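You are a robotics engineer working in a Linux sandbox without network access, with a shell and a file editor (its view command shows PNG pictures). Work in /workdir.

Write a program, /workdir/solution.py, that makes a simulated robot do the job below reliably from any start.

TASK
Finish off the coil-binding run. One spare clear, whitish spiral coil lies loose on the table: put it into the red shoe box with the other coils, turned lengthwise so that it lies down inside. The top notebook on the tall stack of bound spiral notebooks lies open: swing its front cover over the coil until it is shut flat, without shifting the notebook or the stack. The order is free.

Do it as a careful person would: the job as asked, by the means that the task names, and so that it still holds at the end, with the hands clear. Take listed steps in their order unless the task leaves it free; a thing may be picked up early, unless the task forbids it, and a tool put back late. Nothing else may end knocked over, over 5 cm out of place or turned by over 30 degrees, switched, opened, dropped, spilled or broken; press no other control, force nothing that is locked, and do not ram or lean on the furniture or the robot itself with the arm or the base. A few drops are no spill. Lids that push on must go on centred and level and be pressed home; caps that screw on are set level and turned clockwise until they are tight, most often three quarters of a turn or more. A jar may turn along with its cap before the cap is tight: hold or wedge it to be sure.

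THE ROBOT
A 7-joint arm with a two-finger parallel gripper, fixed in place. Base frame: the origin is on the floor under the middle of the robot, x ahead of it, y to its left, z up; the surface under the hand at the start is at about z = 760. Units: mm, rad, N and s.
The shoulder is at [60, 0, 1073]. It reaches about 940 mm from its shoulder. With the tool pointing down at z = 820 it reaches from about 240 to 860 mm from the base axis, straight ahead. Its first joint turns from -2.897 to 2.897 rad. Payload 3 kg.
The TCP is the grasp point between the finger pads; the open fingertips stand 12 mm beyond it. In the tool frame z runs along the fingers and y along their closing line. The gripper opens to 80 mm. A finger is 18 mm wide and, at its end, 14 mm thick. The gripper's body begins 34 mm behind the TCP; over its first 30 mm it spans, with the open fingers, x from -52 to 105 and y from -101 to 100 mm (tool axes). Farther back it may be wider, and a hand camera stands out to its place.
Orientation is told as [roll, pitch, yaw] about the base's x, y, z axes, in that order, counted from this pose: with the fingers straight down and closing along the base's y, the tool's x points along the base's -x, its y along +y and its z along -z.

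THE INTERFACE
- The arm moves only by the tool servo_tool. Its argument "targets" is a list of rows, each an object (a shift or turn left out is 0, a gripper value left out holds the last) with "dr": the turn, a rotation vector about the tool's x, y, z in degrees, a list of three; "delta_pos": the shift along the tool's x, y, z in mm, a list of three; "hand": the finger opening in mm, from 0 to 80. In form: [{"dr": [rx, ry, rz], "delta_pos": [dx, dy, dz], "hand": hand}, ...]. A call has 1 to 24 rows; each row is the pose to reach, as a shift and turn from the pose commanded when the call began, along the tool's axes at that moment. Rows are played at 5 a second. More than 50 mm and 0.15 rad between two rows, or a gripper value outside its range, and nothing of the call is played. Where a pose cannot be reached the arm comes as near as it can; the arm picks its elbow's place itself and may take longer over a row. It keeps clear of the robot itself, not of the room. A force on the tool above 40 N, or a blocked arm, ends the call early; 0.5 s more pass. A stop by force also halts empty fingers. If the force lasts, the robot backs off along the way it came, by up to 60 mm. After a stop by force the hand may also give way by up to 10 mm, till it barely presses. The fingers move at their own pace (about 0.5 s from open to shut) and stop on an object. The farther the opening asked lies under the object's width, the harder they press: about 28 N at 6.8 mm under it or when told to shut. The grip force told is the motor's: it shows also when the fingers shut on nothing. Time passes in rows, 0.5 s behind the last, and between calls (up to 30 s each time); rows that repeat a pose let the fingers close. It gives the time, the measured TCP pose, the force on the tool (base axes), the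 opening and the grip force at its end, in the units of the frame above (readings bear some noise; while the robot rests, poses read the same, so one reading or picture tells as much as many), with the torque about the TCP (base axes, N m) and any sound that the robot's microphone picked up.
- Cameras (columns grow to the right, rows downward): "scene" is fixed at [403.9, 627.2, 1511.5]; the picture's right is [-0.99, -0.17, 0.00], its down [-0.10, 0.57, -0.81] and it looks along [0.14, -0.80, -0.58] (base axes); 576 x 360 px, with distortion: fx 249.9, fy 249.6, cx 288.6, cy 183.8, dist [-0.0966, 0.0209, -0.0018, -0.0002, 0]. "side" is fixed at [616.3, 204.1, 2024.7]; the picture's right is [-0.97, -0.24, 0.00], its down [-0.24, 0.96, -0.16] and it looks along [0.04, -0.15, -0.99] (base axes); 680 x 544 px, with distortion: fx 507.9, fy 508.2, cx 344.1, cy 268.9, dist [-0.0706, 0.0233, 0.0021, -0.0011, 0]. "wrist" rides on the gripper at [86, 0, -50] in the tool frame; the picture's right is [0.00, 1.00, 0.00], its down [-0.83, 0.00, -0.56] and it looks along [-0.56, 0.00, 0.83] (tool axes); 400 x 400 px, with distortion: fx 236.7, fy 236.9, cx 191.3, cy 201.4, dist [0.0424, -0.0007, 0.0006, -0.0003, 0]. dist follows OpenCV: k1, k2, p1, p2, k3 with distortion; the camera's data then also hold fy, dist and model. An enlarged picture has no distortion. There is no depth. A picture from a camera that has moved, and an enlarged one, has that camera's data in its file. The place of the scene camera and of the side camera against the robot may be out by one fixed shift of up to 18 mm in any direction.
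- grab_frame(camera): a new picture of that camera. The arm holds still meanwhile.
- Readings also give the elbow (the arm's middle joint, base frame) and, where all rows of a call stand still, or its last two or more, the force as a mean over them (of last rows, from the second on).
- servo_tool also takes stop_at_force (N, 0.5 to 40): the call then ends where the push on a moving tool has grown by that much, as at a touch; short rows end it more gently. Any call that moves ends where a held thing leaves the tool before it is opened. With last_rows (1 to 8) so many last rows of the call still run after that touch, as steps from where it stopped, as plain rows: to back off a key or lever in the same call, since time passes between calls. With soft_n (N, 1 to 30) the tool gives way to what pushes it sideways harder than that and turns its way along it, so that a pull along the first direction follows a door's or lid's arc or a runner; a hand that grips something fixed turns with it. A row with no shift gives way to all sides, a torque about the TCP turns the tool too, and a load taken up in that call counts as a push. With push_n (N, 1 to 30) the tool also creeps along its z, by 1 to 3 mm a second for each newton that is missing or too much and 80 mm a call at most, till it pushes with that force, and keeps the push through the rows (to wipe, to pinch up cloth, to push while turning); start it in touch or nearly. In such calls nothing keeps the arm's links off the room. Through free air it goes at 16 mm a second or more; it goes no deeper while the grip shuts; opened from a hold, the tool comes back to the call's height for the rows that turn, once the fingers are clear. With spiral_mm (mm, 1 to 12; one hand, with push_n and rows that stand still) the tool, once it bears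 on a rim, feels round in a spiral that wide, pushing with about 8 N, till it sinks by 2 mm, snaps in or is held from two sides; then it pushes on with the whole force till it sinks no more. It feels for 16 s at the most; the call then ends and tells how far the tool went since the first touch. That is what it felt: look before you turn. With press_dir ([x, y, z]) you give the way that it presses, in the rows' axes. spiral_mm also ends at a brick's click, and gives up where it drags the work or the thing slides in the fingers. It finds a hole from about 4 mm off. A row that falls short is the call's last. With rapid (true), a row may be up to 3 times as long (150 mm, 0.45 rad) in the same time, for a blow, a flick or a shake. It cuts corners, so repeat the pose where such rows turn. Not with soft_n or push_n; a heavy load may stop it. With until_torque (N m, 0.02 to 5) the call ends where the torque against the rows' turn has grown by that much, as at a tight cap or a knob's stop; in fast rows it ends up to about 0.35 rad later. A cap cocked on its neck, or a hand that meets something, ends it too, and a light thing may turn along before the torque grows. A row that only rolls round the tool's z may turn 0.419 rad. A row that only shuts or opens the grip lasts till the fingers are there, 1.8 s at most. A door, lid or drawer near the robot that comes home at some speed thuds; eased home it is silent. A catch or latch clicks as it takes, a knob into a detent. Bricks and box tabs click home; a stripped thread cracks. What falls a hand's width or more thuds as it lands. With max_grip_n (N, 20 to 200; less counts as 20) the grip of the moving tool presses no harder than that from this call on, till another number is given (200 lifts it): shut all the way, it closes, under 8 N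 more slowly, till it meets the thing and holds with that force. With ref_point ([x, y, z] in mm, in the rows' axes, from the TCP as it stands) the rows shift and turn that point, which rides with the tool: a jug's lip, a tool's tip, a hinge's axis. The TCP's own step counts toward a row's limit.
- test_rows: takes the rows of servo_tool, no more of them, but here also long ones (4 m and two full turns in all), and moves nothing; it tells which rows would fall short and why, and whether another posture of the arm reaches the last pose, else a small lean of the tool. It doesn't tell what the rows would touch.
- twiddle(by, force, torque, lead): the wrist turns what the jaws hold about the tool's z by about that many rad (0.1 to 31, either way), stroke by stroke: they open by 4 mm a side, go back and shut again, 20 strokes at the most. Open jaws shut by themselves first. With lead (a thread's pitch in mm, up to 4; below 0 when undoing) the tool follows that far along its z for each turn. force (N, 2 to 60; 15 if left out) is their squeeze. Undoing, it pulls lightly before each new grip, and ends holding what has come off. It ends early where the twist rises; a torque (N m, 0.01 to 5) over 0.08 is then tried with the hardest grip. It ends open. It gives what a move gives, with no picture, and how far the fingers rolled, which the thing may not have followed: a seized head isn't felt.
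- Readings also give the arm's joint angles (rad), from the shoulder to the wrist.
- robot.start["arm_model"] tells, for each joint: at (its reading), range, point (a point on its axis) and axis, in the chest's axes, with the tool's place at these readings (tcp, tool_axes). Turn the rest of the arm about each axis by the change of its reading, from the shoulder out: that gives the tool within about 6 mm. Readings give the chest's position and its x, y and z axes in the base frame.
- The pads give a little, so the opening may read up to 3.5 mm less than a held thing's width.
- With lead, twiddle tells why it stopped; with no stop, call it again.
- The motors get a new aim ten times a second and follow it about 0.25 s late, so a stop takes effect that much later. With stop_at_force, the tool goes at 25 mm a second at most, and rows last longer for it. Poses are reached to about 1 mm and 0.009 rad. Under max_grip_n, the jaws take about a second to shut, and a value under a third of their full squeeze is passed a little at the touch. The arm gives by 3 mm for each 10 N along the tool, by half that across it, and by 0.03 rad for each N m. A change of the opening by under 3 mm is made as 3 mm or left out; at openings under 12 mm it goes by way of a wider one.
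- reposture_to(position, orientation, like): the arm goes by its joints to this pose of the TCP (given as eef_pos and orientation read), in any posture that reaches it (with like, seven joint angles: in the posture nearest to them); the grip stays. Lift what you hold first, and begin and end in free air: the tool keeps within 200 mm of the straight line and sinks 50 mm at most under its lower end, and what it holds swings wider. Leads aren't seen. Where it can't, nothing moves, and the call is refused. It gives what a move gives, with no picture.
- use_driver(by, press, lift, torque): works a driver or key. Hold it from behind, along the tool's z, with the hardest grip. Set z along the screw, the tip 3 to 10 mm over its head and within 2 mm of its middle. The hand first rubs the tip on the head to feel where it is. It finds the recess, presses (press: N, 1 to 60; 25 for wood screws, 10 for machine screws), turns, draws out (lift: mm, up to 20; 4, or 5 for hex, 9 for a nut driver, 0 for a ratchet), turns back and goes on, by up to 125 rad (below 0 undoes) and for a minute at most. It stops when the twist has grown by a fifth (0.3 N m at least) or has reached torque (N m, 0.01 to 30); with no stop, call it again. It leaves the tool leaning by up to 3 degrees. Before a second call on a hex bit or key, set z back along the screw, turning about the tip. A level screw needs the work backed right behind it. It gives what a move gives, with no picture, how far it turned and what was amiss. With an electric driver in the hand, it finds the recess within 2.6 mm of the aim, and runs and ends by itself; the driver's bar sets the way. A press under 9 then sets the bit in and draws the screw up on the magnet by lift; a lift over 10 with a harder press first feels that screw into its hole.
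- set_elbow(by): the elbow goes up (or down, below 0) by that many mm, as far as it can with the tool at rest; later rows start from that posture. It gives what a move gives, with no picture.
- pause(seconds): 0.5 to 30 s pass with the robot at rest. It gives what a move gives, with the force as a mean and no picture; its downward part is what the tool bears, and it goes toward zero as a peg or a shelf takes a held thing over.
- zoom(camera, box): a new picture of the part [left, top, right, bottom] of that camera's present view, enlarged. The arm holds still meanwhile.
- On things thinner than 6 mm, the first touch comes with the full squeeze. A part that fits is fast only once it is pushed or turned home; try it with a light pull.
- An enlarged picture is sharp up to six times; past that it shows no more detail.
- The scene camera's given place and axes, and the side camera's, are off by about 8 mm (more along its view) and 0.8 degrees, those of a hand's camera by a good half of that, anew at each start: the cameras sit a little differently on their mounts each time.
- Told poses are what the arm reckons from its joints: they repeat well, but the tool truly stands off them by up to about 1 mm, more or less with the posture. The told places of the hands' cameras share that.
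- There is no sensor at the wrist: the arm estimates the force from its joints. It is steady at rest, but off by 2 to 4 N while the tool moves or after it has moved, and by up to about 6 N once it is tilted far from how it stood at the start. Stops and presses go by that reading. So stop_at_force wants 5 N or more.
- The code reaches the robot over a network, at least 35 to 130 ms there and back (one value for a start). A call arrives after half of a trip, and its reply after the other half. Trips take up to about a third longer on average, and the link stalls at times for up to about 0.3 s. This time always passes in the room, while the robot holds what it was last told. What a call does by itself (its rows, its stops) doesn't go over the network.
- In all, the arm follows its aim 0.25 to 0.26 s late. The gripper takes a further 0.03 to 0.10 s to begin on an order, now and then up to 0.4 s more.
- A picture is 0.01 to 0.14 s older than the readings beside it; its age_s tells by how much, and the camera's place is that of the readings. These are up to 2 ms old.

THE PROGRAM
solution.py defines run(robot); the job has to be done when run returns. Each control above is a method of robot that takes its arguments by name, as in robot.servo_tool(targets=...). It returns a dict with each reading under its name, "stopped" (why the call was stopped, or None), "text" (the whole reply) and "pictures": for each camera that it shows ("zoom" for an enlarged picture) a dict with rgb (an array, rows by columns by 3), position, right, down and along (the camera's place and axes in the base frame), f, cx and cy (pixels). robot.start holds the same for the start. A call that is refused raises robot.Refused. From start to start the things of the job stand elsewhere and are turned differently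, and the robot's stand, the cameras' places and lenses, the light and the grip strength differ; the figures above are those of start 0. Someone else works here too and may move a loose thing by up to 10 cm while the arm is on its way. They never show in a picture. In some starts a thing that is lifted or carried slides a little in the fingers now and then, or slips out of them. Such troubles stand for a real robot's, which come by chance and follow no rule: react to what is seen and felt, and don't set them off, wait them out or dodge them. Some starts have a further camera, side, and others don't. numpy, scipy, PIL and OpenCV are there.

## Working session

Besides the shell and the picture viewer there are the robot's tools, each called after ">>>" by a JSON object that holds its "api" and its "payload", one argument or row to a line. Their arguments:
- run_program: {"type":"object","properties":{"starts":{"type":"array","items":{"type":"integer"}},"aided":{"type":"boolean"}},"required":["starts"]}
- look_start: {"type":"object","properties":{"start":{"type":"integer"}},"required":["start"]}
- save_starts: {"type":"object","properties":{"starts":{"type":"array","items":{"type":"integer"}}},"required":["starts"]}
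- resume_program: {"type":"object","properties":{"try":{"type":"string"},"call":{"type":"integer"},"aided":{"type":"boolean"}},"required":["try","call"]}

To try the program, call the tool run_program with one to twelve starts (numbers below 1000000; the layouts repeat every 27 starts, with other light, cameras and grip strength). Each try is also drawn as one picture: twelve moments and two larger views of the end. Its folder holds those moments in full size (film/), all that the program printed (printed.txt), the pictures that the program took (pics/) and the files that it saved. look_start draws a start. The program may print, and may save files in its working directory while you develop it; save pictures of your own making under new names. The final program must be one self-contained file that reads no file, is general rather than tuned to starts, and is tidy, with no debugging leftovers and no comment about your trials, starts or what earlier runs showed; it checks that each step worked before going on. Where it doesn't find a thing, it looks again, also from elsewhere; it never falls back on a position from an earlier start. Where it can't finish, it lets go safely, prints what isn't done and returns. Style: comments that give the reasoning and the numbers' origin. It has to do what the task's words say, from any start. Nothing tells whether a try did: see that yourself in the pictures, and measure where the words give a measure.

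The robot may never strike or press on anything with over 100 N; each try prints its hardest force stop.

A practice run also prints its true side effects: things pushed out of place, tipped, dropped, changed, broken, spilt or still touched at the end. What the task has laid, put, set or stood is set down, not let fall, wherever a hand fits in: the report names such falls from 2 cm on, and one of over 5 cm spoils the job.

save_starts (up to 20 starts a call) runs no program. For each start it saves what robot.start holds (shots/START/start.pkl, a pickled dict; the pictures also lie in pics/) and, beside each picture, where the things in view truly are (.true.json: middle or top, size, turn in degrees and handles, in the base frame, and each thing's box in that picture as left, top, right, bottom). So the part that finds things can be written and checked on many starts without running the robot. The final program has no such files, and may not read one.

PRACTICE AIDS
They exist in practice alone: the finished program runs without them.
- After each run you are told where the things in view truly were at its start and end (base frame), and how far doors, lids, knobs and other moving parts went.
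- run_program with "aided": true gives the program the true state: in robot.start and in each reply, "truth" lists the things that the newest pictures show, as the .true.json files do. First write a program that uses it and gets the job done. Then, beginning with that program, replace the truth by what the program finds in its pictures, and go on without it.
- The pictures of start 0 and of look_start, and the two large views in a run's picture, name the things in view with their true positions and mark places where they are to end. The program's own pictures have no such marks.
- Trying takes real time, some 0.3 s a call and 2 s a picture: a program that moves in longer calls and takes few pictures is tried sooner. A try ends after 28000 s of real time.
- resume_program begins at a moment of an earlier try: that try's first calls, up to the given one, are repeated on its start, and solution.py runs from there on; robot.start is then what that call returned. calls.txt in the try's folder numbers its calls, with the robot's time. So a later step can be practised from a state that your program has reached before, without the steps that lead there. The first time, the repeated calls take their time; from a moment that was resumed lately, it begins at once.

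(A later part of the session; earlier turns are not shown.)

>>> {"api": "run_program", "payload": {
  "starts": [2001,2002,2003,2004,2005,2006,2007,2008,2009,2010,2011,2012]
}}

```text
start 2001: the program ran to its end; ended at 132 s after 85 calls; force stops 0; side effects: none; picture: runs/025_start2001/film.png
truly, at the start (base frame, mm): binding coil middle [635.0, 338.0, 775.0], turned -1.0 degrees; shoe box middle [372.0, -24.0, 816.0], turned -71.0 degrees; notebook cover middle [853.0, 158.0, 1012.0], turned to 180.0 degrees (shut 0.0, open 180.0)
truly, at the end (base frame, mm): binding coil middle [352.0, 23.0, 779.0], turned -66.0 degrees; shoe box middle [372.0, -24.0, 816.0], turned -71.0 degrees; notebook cover middle [849.0, -68.0, 1028.0], turned to -0.0 degrees (shut 0.0, open 180.0); binding coil middle [353.0, 46.0, 778.0], turned -72.0 degrees; binding coil middle [362.0, -1.0, 778.0], turned -65.0 degrees; binding coil middle [380.0, -39.0, 778.0], turned -71.0 degrees; binding coil middle [389.0, -81.0, 778.0], turned -71.0 degrees
truly, parts that move: notebook cover turns from 0 (shut) to 180 (open) degrees: 180 at the start, -0 to 180 on the way, -0 at the end

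start 2002: the program ran to its end; ended at 136 s after 85 calls; force stops 0; side effects: none; picture: runs/025_start2002/film.png
truly, at the start (base frame, mm): binding coil middle [635.0, 338.0, 775.0], turned -1.0 degrees; shoe box middle [398.0, -207.0, 816.0], turned -34.0 degrees; notebook cover middle [853.0, 158.0, 1012.0], turned to 180.0 degrees (shut 0.0, open 180.0)
truly, at the end (base frame, mm): binding coil middle [361.0, -184.0, 778.0], turned -35.0 degrees; shoe box middle [398.0, -207.0, 816.0], turned -34.0 degrees; notebook cover middle [849.0, -68.0, 1028.0], turned to -0.0 degrees (shut 0.0, open 180.0); spiral notebook middle [847.0, -85.0, 1003.0], turned 89.0 degrees; spiral notebook middle [849.0, -51.0, 1020.0], turned -91.0 degrees; spiral notebook middle [845.0, -78.0, 969.0], turned 89.0 degrees; spiral notebook middle [847.0, -47.0, 986.0], turned -91.0 degrees; binding coil middle [408.0, -210.0, 778.0], turned -34.0 degrees; binding coil middle [440.0, -239.0, 778.0], turned -34.0 degrees; binding coil middle [376.0, -196.0, 778.0], turned -33.0 degrees; spiral notebook middle [842.0, -80.0, 936.0], turned 89.0 degrees; spiral notebook middle [844.0, -43.0, 952.0], turned -91.0 degrees; binding coil middle [345.0, -173.0, 778.0], turned -35.0 degrees
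truly, parts that move: notebook cover turns from 0 (shut) to 180 (open) degrees: 180 at the start, -0 to 180 on the way, -0 at the end; punch lever turns from 0 (shut) to 62 (open) degrees: -0 at the start, -0 to -0 on the way, -0 at the end

start 2003: the program ran to its end; ended at 132 s after 84 calls; force stops 0; side effects: none; picture: runs/025_start2003/film.png
truly, at the start (base frame, mm): binding coil middle [688.0, -210.0, 775.0], turned -46.0 degrees; shoe box middle [265.0, -394.0, 816.0], turned -76.0 degrees; notebook cover middle [715.0, -491.0, 1012.0], turned to 180.0 degrees (shut 0.0, open 180.0)
truly, at the end (base frame, mm): binding coil middle [251.0, -356.0, 778.0], turned -75.0 degrees; shoe box middle [265.0, -394.0, 816.0], turned -76.0 degrees; notebook cover middle [552.0, -648.0, 1028.0], turned to -0.0 degrees (shut 0.0, open 180.0); spiral notebook middle [565.0, -636.0, 1020.0], turned -136.0 degrees; spiral notebook middle [539.0, -659.0, 1003.0], turned 44.0 degrees; spiral notebook middle [566.0, -632.0, 986.0], turned -136.0 degrees; spiral notebook middle [542.0, -653.0, 969.0], turned 44.0 degrees; spiral notebook middle [567.0, -627.0, 952.0], turned -136.0 degrees; spiral notebook middle [540.0, -652.0, 936.0], turned 44.0 degrees; spiral notebook middle [565.0, -626.0, 919.0], turned -136.0 degrees; spiral notebook middle [541.0, -648.0, 902.0], turned 44.0 degrees; binding coil middle [272.0, -409.0, 778.0], turned -76.0 degrees; spiral notebook middle [565.0, -621.0, 885.0], turned -136.0 degrees; binding coil middle [256.0, -376.0, 778.0], turned -75.0 degrees; binding coil middle [277.0, -452.0, 778.0], turned -76.0 degrees; binding coil middle [253.0, -325.0, 778.0], turned -75.0 degrees
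truly, parts that move: notebook cover turns from 0 (shut) to 180 (open) degrees: 180 at the start, -0 to 180 on the way, -0 at the end

start 2004: the program ran to its end; ended at 131 s after 84 calls; force stops 0; side effects: none; picture: runs/025_start2004/film.png
truly, at the start (base frame, mm): binding coil middle [635.0, 338.0, 775.0], turned -1.0 degrees; shoe box middle [439.0, -80.0, 816.0], turned -138.0 degrees; notebook cover middle [853.0, 158.0, 1012.0], turned to 180.0 degrees (shut 0.0, open 180.0)
truly, at the end (base frame, mm): binding coil middle [400.0, -109.0, 778.0], turned -140.0 degrees; shoe box middle [439.0, -80.0, 816.0], turned -138.0 degrees; notebook cover middle [849.0, -68.0, 1028.0], turned to -0.0 degrees (shut 0.0, open 180.0); spiral notebook middle [849.0, -51.0, 1020.0], turned -91.0 degrees; spiral notebook middle [847.0, -47.0, 986.0], turned -91.0 degrees; spiral notebook middle [847.0, -85.0, 1003.0], turned 89.0 degrees; binding coil middle [497.0, -33.0, 778.0], turned -138.0 degrees; spiral notebook middle [845.0, -78.0, 969.0], turned 89.0 degrees; spiral notebook middle [844.0, -43.0, 952.0], turned -91.0 degrees; binding coil middle [462.0, -56.0, 778.0], turned -138.0 degrees; spiral notebook middle [842.0, -80.0, 936.0], turned 89.0 degrees; binding coil middle [420.0, -95.0, 778.0], turned -141.0 degrees; spiral notebook middle [842.0, -43.0, 919.0], turned -91.0 degrees
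truly, parts that move: notebook cover turns from 0 (shut) to 180 (open) degrees: 180 at the start, -0 to 180 on the way, -0 at the end

start 2005: the program ran to its end; ended at 136 s after 84 calls; force stops 0; side effects: none; picture: runs/025_start2005/film.png
truly, at the start (base frame, mm): binding coil middle [635.0, 338.0, 775.0], turned -1.0 degrees; shoe box middle [368.0, -190.0, 816.0], turned -40.0 degrees; notebook cover middle [853.0, 158.0, 1012.0], turned to 180.0 degrees (shut 0.0, open 180.0)
truly, at the end (base frame, mm): binding coil middle [331.0, -165.0, 778.0], turned -40.0 degrees; shoe box middle [368.0, -190.0, 816.0], turned -40.0 degrees; notebook cover middle [849.0, -68.0, 1028.0], turned to -0.0 degrees (shut 0.0, open 180.0); binding coil middle [388.0, -204.0, 778.0], turned -41.0 degrees; binding coil middle [412.0, -231.0, 778.0], turned -40.0 degrees; spiral notebook middle [847.0, -85.0, 1003.0], turned 89.0 degrees; binding coil middle [361.0, -192.0, 778.0], turned -47.0 degrees; spiral notebook middle [849.0, -50.0, 1020.0], turned -91.0 degrees; binding coil middle [317.0, -142.0, 778.0], turned -40.0 degrees
truly, parts that move: notebook cover turns from 0 (shut) to 180 (open) degrees: 180 at the start, -0 to 180 on the way, -0 at the end; punch lever turns from 0 (shut) to 62 (open) degrees: -0 at the start, -0 to -0 on the way, -0 at the end

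start 2006: the program ran to its end; ended at 126 s after 84 calls; force stops 0; side effects: none; picture: runs/025_start2006/film.png
truly, at the start (base frame, mm): binding coil middle [635.0, 238.0, 775.0], turned -1.0 degrees; shoe box middle [418.0, -168.0, 816.0], turned -19.0 degrees; notebook cover middle [853.0, 58.0, 1012.0], turned to 180.0 degrees (shut 0.0, open 180.0)
truly, at the end (base frame, mm): binding coil middle [372.0, -157.0, 778.0], turned -18.0 degrees; shoe box middle [418.0, -168.0, 816.0], turned -19.0 degrees; notebook cover middle [849.0, -168.0, 1028.0], turned to -0.0 degrees (shut 0.0, open 180.0); spiral notebook middle [849.0, -151.0, 1020.0], turned -91.0 degrees; spiral notebook middle [847.0, -147.0, 986.0], turned -91.0 degrees; spiral notebook middle [847.0, -185.0, 1003.0], turned 89.0 degrees; spiral notebook middle [845.0, -178.0, 969.0], turned 89.0 degrees; spiral notebook middle [844.0, -143.0, 952.0], turned -91.0 degrees; binding coil middle [473.0, -190.0, 778.0], turned -19.0 degrees; binding coil middle [435.0, -171.0, 778.0], turned -19.0 degrees; binding coil middle [400.0, -166.0, 778.0], turned -19.0 degrees; spiral notebook middle [842.0, -180.0, 936.0], turned 89.0 degrees; spiral notebook middle [842.0, -143.0, 919.0], turned -91.0 degrees; binding coil middle [354.0, -142.0, 778.0], turned -19.0 degrees
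truly, parts that move: notebook cover turns from 0 (shut) to 180 (open) degrees: 180 at the start, -0 to 180 on the way, -0 at the end

start 2007: the program ran to its end; ended at 129 s after 84 calls; force stops 0; side effects: none; picture: runs/025_start2007/film.png
truly, at the start (base frame, mm): binding coil middle [635.0, 338.0, 775.0], turned -1.0 degrees; shoe box middle [410.0, -34.0, 816.0], turned -96.0 degrees; notebook cover middle [853.0, 158.0, 1012.0], turned to 180.0 degrees (shut 0.0, open 180.0)
truly, at the end (base frame, mm): binding coil middle [414.0, 16.0, 780.0], turned -94.0 degrees; shoe box middle [410.0, -34.0, 816.0], turned -96.0 degrees; notebook cover middle [849.0, -68.0, 1028.0], turned to -0.0 degrees (shut 0.0, open 180.0); binding coil middle [415.0, 30.0, 778.0], turned -97.0 degrees; binding coil middle [409.0, -16.0, 778.0], turned -97.0 degrees; spiral notebook middle [849.0, -50.0, 1020.0], turned -91.0 degrees; binding coil middle [412.0, -51.0, 778.0], turned -96.0 degrees; spiral notebook middle [847.0, -47.0, 986.0], turned -91.0 degrees; binding coil middle [402.0, -86.0, 778.0], turned -96.0 degrees
truly, parts that move: notebook cover turns from 0 (shut) to 180 (open) degrees: 180 at the start, -0 to 180 on the way, -0 at the end

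start 2008: the program ran to its end; ended at 129 s after 84 calls; force stops 0; side effects: none; picture: runs/025_start2008/film.png
truly, at the start (base frame, mm): binding coil middle [635.0, 238.0, 775.0], turned -1.0 degrees; shoe box middle [496.0, -97.0, 816.0], turned -83.0 degrees; notebook cover middle [853.0, 58.0, 1012.0], turned to 180.0 degrees (shut 0.0, open 180.0)
truly, at the end (base frame, mm): binding coil middle [498.0, -150.0, 778.0], turned -85.0 degrees; shoe box middle [496.0, -97.0, 816.0], turned -83.0 degrees; notebook cover middle [849.0, -168.0, 1028.0], turned to -0.0 degrees (shut 0.0, open 180.0); spiral notebook middle [849.0, -151.0, 1020.0], turned -91.0 degrees; spiral notebook middle [847.0, -147.0, 986.0], turned -91.0 degrees; spiral notebook middle [847.0, -185.0, 1003.0], turned 89.0 degrees; spiral notebook middle [844.0, -143.0, 952.0], turned -91.0 degrees; spiral notebook middle [845.0, -178.0, 969.0], turned 89.0 degrees; spiral notebook middle [842.0, -143.0, 919.0], turned -91.0 degrees; spiral notebook middle [842.0, -180.0, 936.0], turned 89.0 degrees; binding coil middle [491.0, -28.0, 778.0], turned -83.0 degrees; binding coil middle [490.0, -72.0, 778.0], turned -83.0 degrees; spiral notebook middle [839.0, -140.0, 885.0], turned -91.0 degrees; binding coil middle [502.0, -113.0, 778.0], turned -83.0 degrees; spiral notebook middle [840.0, -176.0, 902.0], turned 89.0 degrees
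truly, parts that move: notebook cover turns from 0 (shut) to 180 (open) degrees: 180 at the start, -0 to 180 on the way, -0 at the end

start 2009: the program ran to its end; ended at 130 s after 84 calls; force stops 0; side effects: none; picture: runs/025_start2009/film.png
truly, at the start (base frame, mm): binding coil middle [635.0, 338.0, 775.0], turned -1.0 degrees; shoe box middle [444.0, -187.0, 816.0], turned -98.0 degrees; notebook cover middle [853.0, 158.0, 1012.0], turned to 180.0 degrees (shut 0.0, open 180.0)
truly, at the end (base frame, mm): binding coil middle [446.0, -138.0, 778.0], turned -98.0 degrees; shoe box middle [444.0, -187.0, 816.0], turned -98.0 degrees; notebook cover middle [849.0, -68.0, 1028.0], turned to -0.0 degrees (shut 0.0, open 180.0); spiral notebook middle [849.0, -51.0, 1020.0], turned -91.0 degrees; spiral notebook middle [847.0, -85.0, 1003.0], turned 89.0 degrees; spiral notebook middle [847.0, -47.0, 986.0], turned -91.0 degrees; spiral notebook middle [845.0, -78.0, 969.0], turned 89.0 degrees; spiral notebook middle [844.0, -43.0, 952.0], turned -91.0 degrees; spiral notebook middle [842.0, -80.0, 936.0], turned 89.0 degrees; binding coil middle [457.0, -119.0, 778.0], turned -98.0 degrees; spiral notebook middle [842.0, -43.0, 919.0], turned -91.0 degrees; binding coil middle [443.0, -167.0, 778.0], turned -97.0 degrees; spiral notebook middle [840.0, -76.0, 902.0], turned 89.0 degrees; binding coil middle [445.0, -204.0, 778.0], turned -98.0 degrees; spiral notebook middle [839.0, -40.0, 885.0], turned -91.0 degrees; binding coil middle [433.0, -246.0, 778.0], turned -98.0 degrees
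truly, parts that move: notebook cover turns from 0 (shut) to 180 (open) degrees: 180 at the start, -0 to 180 on the way, -0 at the end; punch lever turns from 0 (shut) to 62 (open) degrees: -0 at the start, -0 to -0 on the way, -0 at the end

start 2010: the program ran to its end; ended at 129 s after 84 calls; force stops 0; side effects: none; picture: runs/025_start2010/film.png
truly, at the start (base frame, mm): binding coil middle [688.0, -281.0, 775.0], turned -46.0 degrees; shoe box middle [326.0, -431.0, 816.0], turned -77.0 degrees; notebook cover middle [715.0, -562.0, 1012.0], turned to 180.0 degrees (shut 0.0, open 180.0)
truly, at the end (base frame, mm): binding coil middle [314.0, -386.0, 778.0], turned -76.0 degrees; shoe box middle [326.0, -431.0, 816.0], turned -77.0 degrees; notebook cover middle [552.0, -719.0, 1028.0], turned to -0.0 degrees (shut 0.0, open 180.0); spiral notebook middle [565.0, -707.0, 1020.0], turned -136.0 degrees; spiral notebook middle [565.0, -703.0, 986.0], turned -136.0 degrees; spiral notebook middle [539.0, -730.0, 1003.0], turned 44.0 degrees; spiral notebook middle [567.0, -698.0, 952.0], turned -136.0 degrees; spiral notebook middle [542.0, -723.0, 969.0], turned 44.0 degrees; spiral notebook middle [565.0, -696.0, 919.0], turned -136.0 degrees; spiral notebook middle [539.0, -722.0, 936.0], turned 44.0 degrees; binding coil middle [333.0, -446.0, 778.0], turned -77.0 degrees; binding coil middle [318.0, -410.0, 778.0], turned -76.0 degrees; spiral notebook middle [565.0, -692.0, 885.0], turned -136.0 degrees; binding coil middle [337.0, -489.0, 778.0], turned -77.0 degrees; binding coil middle [310.0, -369.0, 778.0], turned -77.0 degrees; spiral notebook middle [541.0, -718.0, 902.0], turned 44.0 degrees
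truly, parts that move: notebook cover turns from 0 (shut) to 180 (open) degrees: 180 at the start, -0 to 180 on the way, -0 at the end

start 2011: the program ran to its end; ended at 129 s after 84 calls; force stops 0; side effects: none; picture: runs/025_start2011/film.png
truly, at the start (base frame, mm): binding coil middle [635.0, 338.0, 775.0], turned -1.0 degrees; shoe box middle [472.0, -225.0, 816.0], turned -60.0 degrees; notebook cover middle [853.0, 158.0, 1012.0], turned to 180.0 degrees (shut 0.0, open 180.0)
truly, at the end (base frame, mm): binding coil middle [448.0, -191.0, 778.0], turned -60.0 degrees; shoe box middle [472.0, -225.0, 816.0], turned -60.0 degrees; notebook cover middle [849.0, -68.0, 1028.0], turned to -0.0 degrees (shut 0.0, open 180.0); spiral notebook middle [847.0, -85.0, 1003.0], turned 89.0 degrees; spiral notebook middle [849.0, -51.0, 1020.0], turned -91.0 degrees; spiral notebook middle [845.0, -78.0, 969.0], turned 89.0 degrees; spiral notebook middle [847.0, -47.0, 986.0], turned -91.0 degrees; spiral notebook middle [842.0, -80.0, 936.0], turned 89.0 degrees; spiral notebook middle [844.0, -43.0, 952.0], turned -91.0 degrees; spiral notebook middle [840.0, -76.0, 902.0], turned 89.0 degrees; spiral notebook middle [842.0, -43.0, 919.0], turned -91.0 degrees; binding coil middle [483.0, -238.0, 778.0], turned -60.0 degrees; binding coil middle [459.0, -210.0, 778.0], turned -59.0 degrees; spiral notebook middle [839.0, -40.0, 885.0], turned -91.0 degrees; binding coil middle [440.0, -163.0, 778.0], turned -60.0 degrees; spiral notebook middle [837.0, -73.0, 869.0], turned 89.0 degrees
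truly, parts that move: notebook cover turns from 0 (shut) to 180 (open) degrees: 180 at the start, -0 to 180 on the way, -0 at the end; punch lever turns from 0 (shut) to 62 (open) degrees: -0 at the start, -0 to -0 on the way, -0 at the end

start 2012: the program ran to its end; ended at 131 s after 84 calls; force stops 0; side effects: none; picture: runs/025_start2012/film.png
truly, at the start (base frame, mm): binding coil middle [635.0, 288.0, 775.0], turned -1.0 degrees; shoe box middle [454.0, -48.0, 816.0], turned -63.0 degrees; notebook cover middle [853.0, 108.0, 1012.0], turned to 180.0 degrees (shut 0.0, open 180.0)
truly, at the end (base frame, mm): binding coil middle [429.0, 1.0, 782.0], turned -61.0 degrees; shoe box middle [454.0, -48.0, 816.0], turned -63.0 degrees; notebook cover middle [849.0, -118.0, 1028.0], turned to -0.0 degrees (shut 0.0, open 180.0); spiral notebook middle [849.0, -100.0, 1020.0], turned -91.0 degrees; spiral notebook middle [847.0, -97.0, 986.0], turned -91.0 degrees; binding coil middle [425.0, 9.0, 778.0], turned -63.0 degrees; binding coil middle [443.0, -32.0, 778.0], turned -62.0 degrees; spiral notebook middle [847.0, -135.0, 1003.0], turned 89.0 degrees; spiral notebook middle [844.0, -93.0, 952.0], turned -91.0 degrees; binding coil middle [464.0, -61.0, 778.0], turned -63.0 degrees; spiral notebook middle [845.0, -128.0, 969.0], turned 89.0 degrees; binding coil middle [479.0, -102.0, 778.0], turned -63.0 degrees
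truly, parts that move: notebook cover turns from 0 (shut) to 180 (open) degrees: 180 at the start, -0 to 180 on the way, -0 at the end
```

View /workdir/runs/025_start2012/film.png

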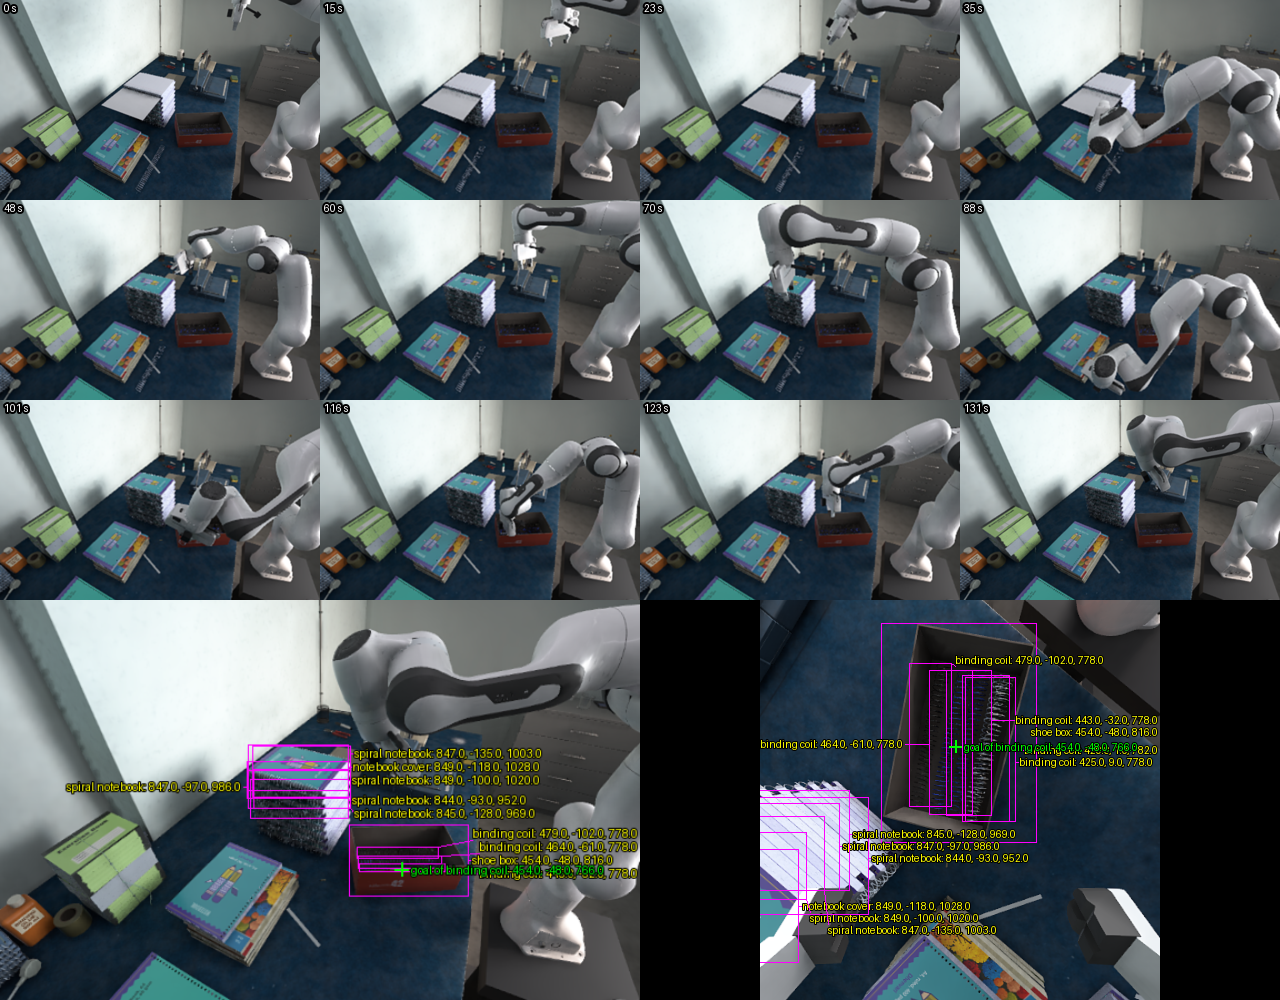

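```bash
cd /workdir && for d in runs/025_*; do echo "$d: $(cat $d/printed.txt | wc -c) $(head -c 300 $d/printed.txt)"; done; ls runs/025_start2012
```

```text
runs/025_start2001: 0 
runs/025_start2002: 0 
runs/025_start2003: 0 
runs/025_start2004: 0 
runs/025_start2005: 0 
runs/025_start2006: 0 
runs/025_start2007: 0 
runs/025_start2008: 0 
runs/025_start2009: 0 
runs/025_start2010: 0 
runs/025_start2011: 0 
runs/025_start2012: 0 
calls.txt
film
film.png
pics
printed.txt
solution.py
```

>>> {"api": "run_program", "payload": {
  "starts": [2013,2014,2015,2016,2017,2018,2019,2020,2021,2022,2023,2024]
}}

```text
start 2013: the program ran to its end; ended at 134 s after 85 calls; force stops 0; side effects: none; picture: runs/026_start2013/film.png
truly, at the start (base frame, mm): binding coil middle [635.0, 338.0, 775.0], turned -1.0 degrees; shoe box middle [467.0, -164.0, 816.0], turned -146.0 degrees; notebook cover middle [853.0, 158.0, 1012.0], turned to 180.0 degrees (shut 0.0, open 180.0)
truly, at the end (base frame, mm): binding coil middle [437.0, -176.0, 778.0], turned -146.0 degrees; shoe box middle [467.0, -164.0, 816.0], turned -146.0 degrees; notebook cover middle [849.0, -68.0, 1028.0], turned to -0.0 degrees (shut 0.0, open 180.0); spiral notebook middle [849.0, -51.0, 1020.0], turned -91.0 degrees; spiral notebook middle [847.0, -85.0, 1003.0], turned 89.0 degrees; spiral notebook middle [847.0, -47.0, 986.0], turned -91.0 degrees; spiral notebook middle [845.0, -78.0, 969.0], turned 89.0 degrees; spiral notebook middle [844.0, -43.0, 952.0], turned -91.0 degrees; spiral notebook middle [842.0, -80.0, 936.0], turned 89.0 degrees; spiral notebook middle [842.0, -43.0, 919.0], turned -91.0 degrees; spiral notebook middle [840.0, -76.0, 902.0],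 turned 89.0 degrees; binding coil middle [526.0, -128.0, 778.0], turned -146.0 degrees; binding coil middle [487.0, -147.0, 778.0], turned -146.0 degrees; spiral notebook middle [839.0, -40.0, 885.0], turned -91.0 degrees; binding coil middle [456.0, -177.0, 778.0], turned -146.0 degrees; spiral notebook middle [837.0, -73.0, 869.0], turned 89.0 degrees
truly, parts that move: notebook cover turns from 0 (shut) to 180 (open) degrees: 180 at the start, -0 to 180 on the way, -0 at the end; punch lever turns from 0 (shut) to 62 (open) degrees: -0 at the start, -0 to -0 on the way, -0 at the end; chad drawer slides from 0 (shut) to 120 (open) mm: 0 at the start, 0 to 0 on the way, 0 at the end

start 2014: the program ran to its end; ended at 137 s after 85 calls; force stops 0; side effects: none; picture: runs/026_start2014/film.png
truly, at the start (base frame, mm): binding coil middle [635.0, 388.0, 775.0], turned -1.0 degrees; shoe box middle [473.0, -140.0, 816.0], turned -48.0 degrees; notebook cover middle [853.0, 208.0, 1012.0], turned to 180.0 degrees (shut 0.0, open 180.0)
truly, at the end (base frame, mm): binding coil middle [440.0, -105.0, 778.0], turned -49.0 degrees; shoe box middle [473.0, -140.0, 816.0], turned -48.0 degrees; notebook cover middle [849.0, -18.0, 1028.0], turned to -0.0 degrees (shut 0.0, open 180.0); spiral notebook middle [849.0, 0.0, 1020.0], turned -91.0 degrees; spiral notebook middle [847.0, -35.0, 1003.0], turned 89.0 degrees; spiral notebook middle [847.0, 3.0, 986.0], turned -91.0 degrees; spiral notebook middle [845.0, -28.0, 969.0], turned 89.0 degrees; spiral notebook middle [844.0, 7.0, 952.0], turned -91.0 degrees; spiral notebook middle [842.0, -29.0, 936.0], turned 89.0 degrees; spiral notebook middle [842.0, 7.0, 919.0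], turned -91.0 degrees; spiral notebook middle [840.0, -26.0, 902.0], turned 89.0 degrees; spiral notebook middle [839.0, 10.0, 885.0], turned -91.0 degrees; binding coil middle [482.0, -145.0, 778.0], turned -48.0 degrees; binding coil middle [458.0, -127.0, 778.0], turned -48.0 degrees; binding coil middle [430.0, -94.0, 778.0], turned -49.0 degrees; spiral notebook middle [837.0, -23.0, 869.0], turned 89.0 degrees
truly, parts that move: notebook cover turns from 0 (shut) to 180 (open) degrees: 180 at the start, -0 to 180 on the way, -0 at the end; punch lever turns from 0 (shut) to 62 (open) degrees: -0 at the start, -0 to -0 on the way, -0 at the end

start 2015: the program ran to its end; ended at 128 s after 85 calls; force stops 0; side effects: none; picture: runs/026_start2015/film.png
truly, at the start (base frame, mm): binding coil middle [635.0, 288.0, 775.0], turned -1.0 degrees; shoe box middle [450.0, -190.0, 816.0], turned -36.0 degrees; notebook cover middle [853.0, 108.0, 1012.0], turned to 180.0 degrees (shut 0.0, open 180.0)
truly, at the end (base frame, mm): binding coil middle [407.0, -163.0, 778.0], turned -37.0 degrees; shoe box middle [450.0, -190.0, 816.0], turned -36.0 degrees; notebook cover middle [849.0, -118.0, 1028.0], turned to -0.0 degrees (shut 0.0, open 180.0); spiral notebook middle [849.0, -101.0, 1020.0], turned -91.0 degrees; spiral notebook middle [847.0, -135.0, 1003.0], turned 89.0 degrees; spiral notebook middle [847.0, -97.0, 986.0], turned -91.0 degrees; spiral notebook middle [845.0, -128.0, 969.0], turned 89.0 degrees; spiral notebook middle [844.0, -93.0, 952.0], turned -91.0 degrees; spiral notebook middle [842.0, -130.0, 936.0], turned 89.0 degrees; spiral notebook middle [842.0, -93.0, 919.0], turned -91.0 degrees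; spiral notebook middle [840.0, -126.0, 902.0], turned 89.0 degrees; binding coil middle [465.0, -198.0, 778.0], turned -36.0 degrees; binding coil middle [491.0, -224.0, 778.0], turned -36.0 degrees; binding coil middle [432.0, -182.0, 778.0], turned -36.0 degrees; spiral notebook middle [839.0, -90.0, 885.0], turned -91.0 degrees; binding coil middle [397.0, -145.0, 778.0], turned -37.0 degrees
truly, parts that move: notebook cover turns from 0 (shut) to 180 (open) degrees: 180 at the start, -0 to 180 on the way, -0 at the end; punch lever turns from 0 (shut) to 62 (open) degrees: -0 at the start, -0 to -0 on the way, -0 at the end

start 2016: the program ran to its end; ended at 137 s after 85 calls; force stops 0; side effects: none; picture: runs/026_start2016/film.png
truly, at the start (base frame, mm): binding coil middle [635.0, 288.0, 775.0], turned -1.0 degrees; shoe box middle [457.0, -200.0, 816.0], turned -36.0 degrees; notebook cover middle [853.0, 108.0, 1012.0], turned to 180.0 degrees (shut 0.0, open 180.0)
truly, at the end (base frame, mm): binding coil middle [423.0, -179.0, 778.0], turned -36.0 degrees; shoe box middle [457.0, -200.0, 816.0], turned -36.0 degrees; notebook cover middle [849.0, -118.0, 1028.0], turned to -0.0 degrees (shut 0.0, open 180.0); spiral notebook middle [849.0, -100.0, 1020.0], turned -91.0 degrees; spiral notebook middle [847.0, -135.0, 1003.0], turned 89.0 degrees; spiral notebook middle [847.0, -97.0, 986.0], turned -91.0 degrees; spiral notebook middle [845.0, -128.0, 969.0], turned 89.0 degrees; spiral notebook middle [844.0, -93.0, 952.0], turned -91.0 degrees; spiral notebook middle [842.0, -129.0, 936.0], turned 89.0 degrees; spiral notebook middle [842.0, -93.0, 919.0], turned -91.0 degrees; spiral notebook middle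 [840.0, -126.0, 902.0], turned 89.0 degrees; spiral notebook middle [839.0, -90.0, 885.0], turned -91.0 degrees; binding coil middle [487.0, -223.0, 778.0], turned -41.0 degrees; binding coil middle [509.0, -242.0, 778.0], turned -37.0 degrees; binding coil middle [457.0, -211.0, 778.0], turned -47.0 degrees; spiral notebook middle [837.0, -123.0, 869.0], turned 89.0 degrees
truly, parts that move: notebook cover turns from 0 (shut) to 180 (open) degrees: 180 at the start, -0 to 180 on the way, -0 at the end; punch lever turns from 0 (shut) to 62 (open) degrees: -0 at the start, -0 to -0 on the way, -0 at the end

start 2017: the program ran to its end; ended at 133 s after 84 calls; force stops 0; side effects: none; picture: runs/026_start2017/film.png
truly, at the start (base frame, mm): binding coil middle [635.0, 388.0, 775.0], turned -1.0 degrees; shoe box middle [389.0, 23.0, 816.0], turned -76.0 degrees; notebook cover middle [853.0, 208.0, 1012.0], turned to 180.0 degrees (shut 0.0, open 180.0)
truly, at the end (base frame, mm): binding coil middle [375.0, 63.0, 778.0], turned -75.0 degrees; shoe box middle [389.0, 23.0, 816.0], turned -76.0 degrees; notebook cover middle [849.0, -18.0, 1028.0], turned to -0.0 degrees (shut 0.0, open 180.0); binding coil middle [378.0, 86.0, 778.0], turned -77.0 degrees; binding coil middle [382.0, 34.0, 778.0], turned -79.0 degrees; binding coil middle [397.0, 8.0, 778.0], turned -76.0 degrees
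truly, parts that move: notebook cover turns from 0 (shut) to 180 (open) degrees: 180 at the start, -0 to 180 on the way, -0 at the end

start 2018: the program ran to its end; ended at 131 s after 84 calls; force stops 0; side effects: none; picture: runs/026_start2018/film.png
truly, at the start (base frame, mm): binding coil middle [635.0, 288.0, 775.0], turned -1.0 degrees; shoe box middle [499.0, -192.0, 816.0], turned -147.0 degrees; notebook cover middle [853.0, 108.0, 1012.0], turned to 180.0 degrees (shut 0.0, open 180.0)
truly, at the end (base frame, mm): binding coil middle [530.0, -166.0, 778.0], turned -145.0 degrees; shoe box middle [499.0, -192.0, 816.0], turned -146.0 degrees; notebook cover middle [849.0, -118.0, 1028.0], turned to -0.0 degrees (shut 0.0, open 180.0); spiral notebook middle [849.0, -101.0, 1020.0], turned -91.0 degrees; spiral notebook middle [847.0, -135.0, 1003.0], turned 89.0 degrees; spiral notebook middle [847.0, -97.0, 986.0], turned -91.0 degrees; spiral notebook middle [845.0, -128.0, 969.0], turned 89.0 degrees; spiral notebook middle [844.0, -93.0, 952.0], turned -91.0 degrees; spiral notebook middle [842.0, -130.0, 936.0], turned 89.0 degrees; spiral notebook middle [842.0, -93.0, 919.0], turned -91.0 degrees; spiral notebook middle [840.0, -126.0, 902.0], turned 89.0 degrees; spiral notebook middle [839.0, -90.0, 885.0], turned -91.0 degrees; spiral notebook middle [837.0, -123.0, 869.0], turned 89.0 degrees; binding coil middle [559.0, -157.0, 778.0], turned -146.0 degrees; binding coil middle [513.0, -178.0, 778.0], turned -146.0 degrees; spiral notebook middle [837.0, -89.0, 852.0], turned -91.0 degrees
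truly, parts that move: notebook cover turns from 0 (shut) to 180 (open) degrees: 180 at the start, -0 to 180 on the way, -0 at the end; punch lever turns from 0 (shut) to 62 (open) degrees: -0 at the start, -0 to -0 on the way, -0 at the end

start 2019: the program ran to its end; ended at 136 s after 85 calls; force stops 0; side effects: none; picture: runs/026_start2019/film.png
truly, at the start (base frame, mm): binding coil middle [635.0, 338.0, 775.0], turned -1.0 degrees; shoe box middle [373.0, -145.0, 816.0], turned -114.0 degrees; notebook cover middle [853.0, 158.0, 1012.0], turned to 180.0 degrees (shut 0.0, open 180.0)
truly, at the end (base frame, mm): binding coil middle [389.0, -96.0, 778.0], turned -115.0 degrees; shoe box middle [373.0, -145.0, 816.0], turned -114.0 degrees; notebook cover middle [849.0, -68.0, 1028.0], turned to -0.0 degrees (shut 0.0, open 180.0); binding coil middle [405.0, -83.0, 778.0], turned -114.0 degrees; binding coil middle [378.0, -126.0, 778.0], turned -114.0 degrees; spiral notebook middle [849.0, -50.0, 1020.0], turned -91.0 degrees; spiral notebook middle [847.0, -85.0, 1003.0], turned 89.0 degrees; binding coil middle [369.0, -161.0, 778.0], turned -114.0 degrees; spiral notebook middle [847.0, -47.0, 986.0], turned -91.0 degrees; spiral notebook middle [845.0, -78.0, 969.0], turned 89.0 degrees
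truly, parts that move: notebook cover turns from 0 (shut) to 180 (open) degrees: 180 at the start, -0 to 180 on the way, -0 at the end; punch lever turns from 0 (shut) to 62 (open) degrees: -0 at the start, -0 to -0 on the way, -0 at the end

start 2020: the program ran to its end; ended at 134 s after 84 calls; force stops 0; side effects: binding coil was let fall 2 cm into its place; picture: runs/026_start2020/film.png
truly, at the start (base frame, mm): binding coil middle [635.0, 288.0, 775.0], turned -1.0 degrees; shoe box middle [363.0, -174.0, 816.0], turned -142.0 degrees; notebook cover middle [853.0, 108.0, 1012.0], turned to 180.0 degrees (shut 0.0, open 180.0)
truly, at the end (base frame, mm): binding coil middle [324.0, -200.0, 778.0], turned -143.0 degrees; shoe box middle [363.0, -174.0, 816.0], turned -142.0 degrees; notebook cover middle [849.0, -118.0, 1028.0], turned to -0.0 degrees (shut 0.0, open 180.0); binding coil middle [419.0, -133.0, 778.0], turned -142.0 degrees; binding coil middle [382.0, -155.0, 778.0], turned -142.0 degrees; spiral notebook middle [849.0, -100.0, 1020.0], turned -91.0 degrees; binding coil middle [353.0, -186.0, 778.0], turned -143.0 degrees; spiral notebook middle [847.0, -135.0, 1003.0], turned 89.0 degrees; spiral notebook middle [847.0, -97.0, 986.0], turned -91.0 degrees
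truly, parts that move: notebook cover turns from 0 (shut) to 180 (open) degrees: 180 at the start, -0 to 180 on the way, -0 at the end; punch lever turns from 0 (shut) to 62 (open) degrees: -0 at the start, -0 to -0 on the way, -0 at the end

start 2021: the program ran to its end; ended at 137 s after 84 calls; force stops 0; side effects: none; picture: runs/026_start2021/film.png
truly, at the start (base frame, mm): binding coil middle [635.0, 388.0, 775.0], turned -1.0 degrees; shoe box middle [473.0, -156.0, 816.0], turned -114.0 degrees; notebook cover middle [853.0, 208.0, 1012.0], turned to 180.0 degrees (shut 0.0, open 180.0)
truly, at the end (base frame, mm): binding coil middle [491.0, -113.0, 778.0], turned -113.0 degrees; shoe box middle [473.0, -156.0, 816.0], turned -113.0 degrees; notebook cover middle [849.0, -18.0, 1028.0], turned to -0.0 degrees (shut 0.0, open 180.0); spiral notebook middle [847.0, -35.0, 1003.0], turned 89.0 degrees; spiral notebook middle [849.0, -1.0, 1020.0], turned -91.0 degrees; spiral notebook middle [847.0, 3.0, 986.0], turned -91.0 degrees; spiral notebook middle [845.0, -28.0, 969.0], turned 89.0 degrees; spiral notebook middle [844.0, 7.0, 952.0], turned -91.0 degrees; spiral notebook middle [842.0, -30.0, 936.0], turned 89.0 degrees; spiral notebook middle [842.0, 7.0, 919.0], turned -91.0 degrees; spiral notebook middle [840.0, -26.0, 902.0], turned 89.0 degrees; binding coil middle [498.0, -97.0, 778.0], turned -115.0 degrees; binding coil middle [479.0, -137.0, 778.0], turned -113.0 degrees; spiral notebook middle [839.0, 10.0, 885.0], turned -91.0 degrees; spiral notebook middle [837.0, -23.0, 869.0], turned 89.0 degrees; binding coil middle [469.0, -172.0, 778.0], turned -113.0 degrees
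truly, parts that move: notebook cover turns from 0 (shut) to 180 (open) degrees: 180 at the start, -0 to 180 on the way, -0 at the end; punch lever turns from 0 (shut) to 62 (open) degrees: -0 at the start, -0 to -0 on the way, -0 at the end

start 2022: the program ran to its end; ended at 129 s after 84 calls; force stops 0; side effects: none; picture: runs/026_start2022/film.png
truly, at the start (base frame, mm): binding coil middle [635.0, 338.0, 775.0], turned -1.0 degrees; shoe box middle [437.0, -22.0, 816.0], turned -94.0 degrees; notebook cover middle [853.0, 158.0, 1012.0], turned to 180.0 degrees (shut 0.0, open 180.0)
truly, at the end (base frame, mm): binding coil middle [432.0, -65.0, 778.0], turned -97.0 degrees; shoe box middle [437.0, -22.0, 816.0], turned -94.0 degrees; notebook cover middle [849.0, -68.0, 1028.0], turned to -0.0 degrees (shut 0.0, open 180.0); spiral notebook middle [849.0, -50.0, 1020.0], turned -91.0 degrees; binding coil middle [445.0, 47.0, 778.0], turned -94.0 degrees; binding coil middle [436.0, 4.0, 778.0], turned -94.0 degrees; spiral notebook middle [847.0, -47.0, 986.0], turned -91.0 degrees; binding coil middle [435.0, -48.0, 778.0], turned -99.0 degrees; spiral notebook middle [847.0, -85.0, 1003.0], turned 89.0 degrees; spiral notebook middle [844.0, -43.0, 952.0], turned -91.0 degrees
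truly, parts that move: notebook cover turns from 0 (shut) to 180 (open) degrees: 180 at the start, -0 to 180 on the way, -0 at the end

start 2023: the program ran to its end; ended at 137 s after 84 calls; force stops 0; side effects: none; picture: runs/026_start2023/film.png
truly, at the start (base frame, mm): binding coil middle [635.0, 388.0, 775.0], turned -1.0 degrees; shoe box middle [442.0, -143.0, 816.0], turned -63.0 degrees; notebook cover middle [853.0, 208.0, 1012.0], turned to 180.0 degrees (shut 0.0, open 180.0)
truly, at the end (base frame, mm): binding coil middle [416.0, -103.0, 779.0], turned -60.0 degrees; shoe box middle [442.0, -143.0, 816.0], turned -63.0 degrees; notebook cover middle [849.0, -18.0, 1028.0], turned to -0.0 degrees (shut 0.0, open 180.0); spiral notebook middle [849.0, -1.0, 1020.0], turned -91.0 degrees; spiral notebook middle [847.0, -35.0, 1003.0], turned 89.0 degrees; spiral notebook middle [847.0, 3.0, 986.0], turned -91.0 degrees; spiral notebook middle [845.0, -28.0, 969.0], turned 89.0 degrees; spiral notebook middle [844.0, 7.0, 952.0], turned -91.0 degrees; spiral notebook middle [842.0, -30.0, 936.0], turned 89.0 degrees; binding coil middle [415.0, -80.0, 778.0], turned -66.0 degrees; spiral notebook middle [842.0, 7.0, 919.0], turned -91.0 degrees; binding coil middle [436.0, -147.0, 778.0], turned -71.0 degrees; binding coil middle [455.0, -166.0, 778.0], turned -66.0 degrees; spiral notebook middle [840.0, -26.0, 902.0], turned 89.0 degrees; binding coil middle [467.0, -197.0, 778.0], turned -63.0 degrees
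truly, parts that move: notebook cover turns from 0 (shut) to 180 (open) degrees: 180 at the start, -0 to 180 on the way, -0 at the end; punch lever turns from 0 (shut) to 62 (open) degrees: -0 at the start, -0 to -0 on the way, -0 at the end

start 2024: the program ran to its end; ended at 132 s after 84 calls; force stops 0; side effects: none; picture: runs/026_start2024/film.png
truly, at the start (base frame, mm): binding coil middle [635.0, 288.0, 775.0], turned -1.0 degrees; shoe box middle [451.0, -248.0, 816.0], turned -99.0 degrees; notebook cover middle [853.0, 108.0, 1012.0], turned to 180.0 degrees (shut 0.0, open 180.0)
truly, at the end (base frame, mm): binding coil middle [454.0, -201.0, 780.0], turned -96.0 degrees; shoe box middle [451.0, -248.0, 816.0], turned -99.0 degrees; notebook cover middle [849.0, -118.0, 1028.0], turned to -0.0 degrees (shut 0.0, open 180.0); spiral notebook middle [847.0, -135.0, 1003.0], turned 89.0 degrees; spiral notebook middle [849.0, -100.0, 1020.0], turned -91.0 degrees; spiral notebook middle [845.0, -128.0, 969.0], turned 89.0 degrees; spiral notebook middle [847.0, -97.0, 986.0], turned -91.0 degrees; spiral notebook middle [842.0, -129.0, 936.0], turned 89.0 degrees; spiral notebook middle [844.0, -93.0, 952.0], turned -91.0 degrees; spiral notebook middle [842.0, -93.0, 919.0], turned -91.0 degrees; spiral notebook middle [840.0, -126.0, 902.0], turned 89.0 degrees; binding coil middle [466.0, -189.0, 778.0], turned -103.0 degrees; binding coil middle [451.0, -228.0, 778.0], turned -99.0 degrees; binding coil middle [452.0, -265.0, 778.0], turned -99.0 degrees; spiral notebook middle [839.0, -90.0, 885.0], turned -91.0 degrees; spiral notebook middle [837.0, -123.0, 869.0], turned 89.0 degrees
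truly, parts that move: notebook cover turns from 0 (shut) to 180 (open) degrees: 180 at the start, -0 to 180 on the way, -0 at the end; punch lever turns from 0 (shut) to 62 (open) degrees: -0 at the start, -0 to -0 on the way, -0 at the end
```

>>> {"api": "run_program", "payload": {
  "starts": [2025,2026,2027]
}}

```text
start 2025: the program ran to its end; ended at 133 s after 84 calls; force stops 0; side effects: none; picture: runs/027_start2025/film.png
truly, at the start (base frame, mm): binding coil middle [635.0, 288.0, 775.0], turned -1.0 degrees; shoe box middle [529.0, -109.0, 816.0], turned -14.0 degrees; notebook cover middle [853.0, 108.0, 1012.0], turned to 180.0 degrees (shut 0.0, open 180.0)
truly, at the end (base frame, mm): binding coil middle [577.0, -125.0, 778.0], turned -16.0 degrees; shoe box middle [529.0, -109.0, 816.0], turned -14.0 degrees; notebook cover middle [849.0, -118.0, 1028.0], turned to -0.0 degrees (shut 0.0, open 180.0); spiral notebook middle [849.0, -101.0, 1020.0], turned -91.0 degrees; spiral notebook middle [847.0, -97.0, 986.0], turned -91.0 degrees; spiral notebook middle [847.0, -135.0, 1003.0], turned 89.0 degrees; spiral notebook middle [844.0, -93.0, 952.0], turned -91.0 degrees; spiral notebook middle [845.0, -128.0, 969.0], turned 89.0 degrees; spiral notebook middle [842.0, -93.0, 919.0], turned -91.0 degrees; spiral notebook middle [842.0, -130.0, 936.0], turned 89.0 degrees; spiral notebook middle [840.0, -126.0, 902.0], turned 89.0 degrees; spiral notebook middle [839.0, -90.0, 885.0], turned -91.0 degrees; spiral notebook middle [837.0, -123.0, 869.0], turned 89.0 degrees; spiral notebook middle [837.0, -89.0, 852.0], turned -91.0 degrees; binding coil middle [546.0, -109.0, 778.0], turned -15.0 degrees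; binding coil middle [596.0, -130.0, 778.0], turned -16.0 degrees
truly, parts that move: notebook cover turns from 0 (shut) to 180 (open) degrees: 180 at the start, -0 to 180 on the way, -0 at the end

start 2026: the program ran to its end; ended at 130 s after 84 calls; force stops 0; side effects: none; picture: runs/027_start2026/film.png
truly, at the start (base frame, mm): binding coil middle [635.0, 238.0, 775.0], turned -1.0 degrees; shoe box middle [413.0, -150.0, 816.0], turned -76.0 degrees; notebook cover middle [853.0, 58.0, 1012.0], turned to 180.0 degrees (shut 0.0, open 180.0)
truly, at the end (base frame, mm): binding coil middle [401.0, -105.0, 778.0], turned -76.0 degrees; shoe box middle [413.0, -150.0, 816.0], turned -76.0 degrees; notebook cover middle [849.0, -168.0, 1028.0], turned to -0.0 degrees (shut 0.0, open 180.0); spiral notebook middle [849.0, -150.0, 1020.0], turned -91.0 degrees; spiral notebook middle [847.0, -147.0, 986.0], turned -91.0 degrees; spiral notebook middle [847.0, -185.0, 1003.0], turned 89.0 degrees; binding coil middle [397.0, -88.0, 778.0], turned -77.0 degrees; spiral notebook middle [844.0, -143.0, 952.0], turned -91.0 degrees; binding coil middle [405.0, -133.0, 778.0], turned -77.0 degrees; spiral notebook middle [845.0, -178.0, 969.0], turned 89.0 degrees; binding coil middle [420.0, -165.0, 778.0], turned -76.0 degrees; binding coil middle [423.0, -202.0, 778.0], turned -76.0 degrees; spiral notebook middle [842.0, -143.0, 919.0], turned -91.0 degrees; spiral notebook middle [842.0, -179.0, 936.0], turned 89.0 degrees
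truly, parts that move: notebook cover turns from 0 (shut) to 180 (open) degrees: 180 at the start, -0 to 180 on the way, -0 at the end

start 2027: the program ran to its end; ended at 131 s after 84 calls; force stops 0; side effects: none; picture: runs/027_start2027/film.png
truly, at the start (base frame, mm): binding coil middle [635.0, 388.0, 775.0], turned -1.0 degrees; shoe box middle [383.0, -157.0, 816.0], turned -135.0 degrees; notebook cover middle [853.0, 208.0, 1012.0], turned to 180.0 degrees (shut 0.0, open 180.0)
truly, at the end (base frame, mm): binding coil middle [357.0, -181.0, 780.0], turned -137.0 degrees; shoe box middle [383.0, -157.0, 816.0], turned -135.0 degrees; notebook cover middle [849.0, -18.0, 1028.0], turned to -0.0 degrees (shut 0.0, open 180.0); binding coil middle [434.0, -110.0, 778.0], turned -135.0 degrees; spiral notebook middle [847.0, -35.0, 1003.0], turned 89.0 degrees; spiral notebook middle [849.0, 0.0, 1020.0], turned -91.0 degrees; binding coil middle [400.0, -137.0, 778.0], turned -135.0 degrees; spiral notebook middle [845.0, -28.0, 969.0], turned 89.0 degrees; binding coil middle [367.0, -173.0, 778.0], turned -136.0 degrees; spiral notebook middle [847.0, 3.0, 986.0], turned -91.0 degrees
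truly, parts that move: notebook cover turns from 0 (shut) to 180 (open) degrees: 180 at the start, -0 to 180 on the way, -0 at the end; punch lever turns from 0 (shut) to 62 (open) degrees: -0 at the start, -0 to -0 on the way, -0 at the end; chad drawer slides from 0 (shut) to 120 (open) mm: 0 at the start, 0 to 0 on the way, 0 at the end
```

```bash
cd /workdir && cat runs/02[567]_*/printed.txt | wc -c; cmp solution.py final.py && cmp solution.py runs/027_start2027/solution.py && echo same; grep -nE "open\(|pickle|truth|aided|imread|np\.load" solution.py; grep -il "thud" runs/02[567]_*/calls.txt | wc -l; tail -22 runs/026_start2020/calls.txt | cut -c1-160
```

```text
0
same
0
63 101.5 s grab_frame
64 107.0 s servo_tool
65 107.1 s grab_frame
66 110.6 s servo_tool
67 111.4 s set_elbow
68 111.5 s grab_frame
69 113.8 s servo_tool
70 113.9 s grab_frame
71 118.2 s servo_tool
72 119.6 s servo_tool
73 120.7 s servo_tool
74 120.7 s grab_frame
75 123.5 s servo_tool
76 125.2 s servo_tool
77 127.3 s servo_tool
78 128.5 s servo_tool
79 131.0 s servo_tool
80 131.1 s grab_frame
81 131.1 s zoom
82 133.5 s servo_tool
83 133.6 s grab_frame
84 133.6 s zoom
```

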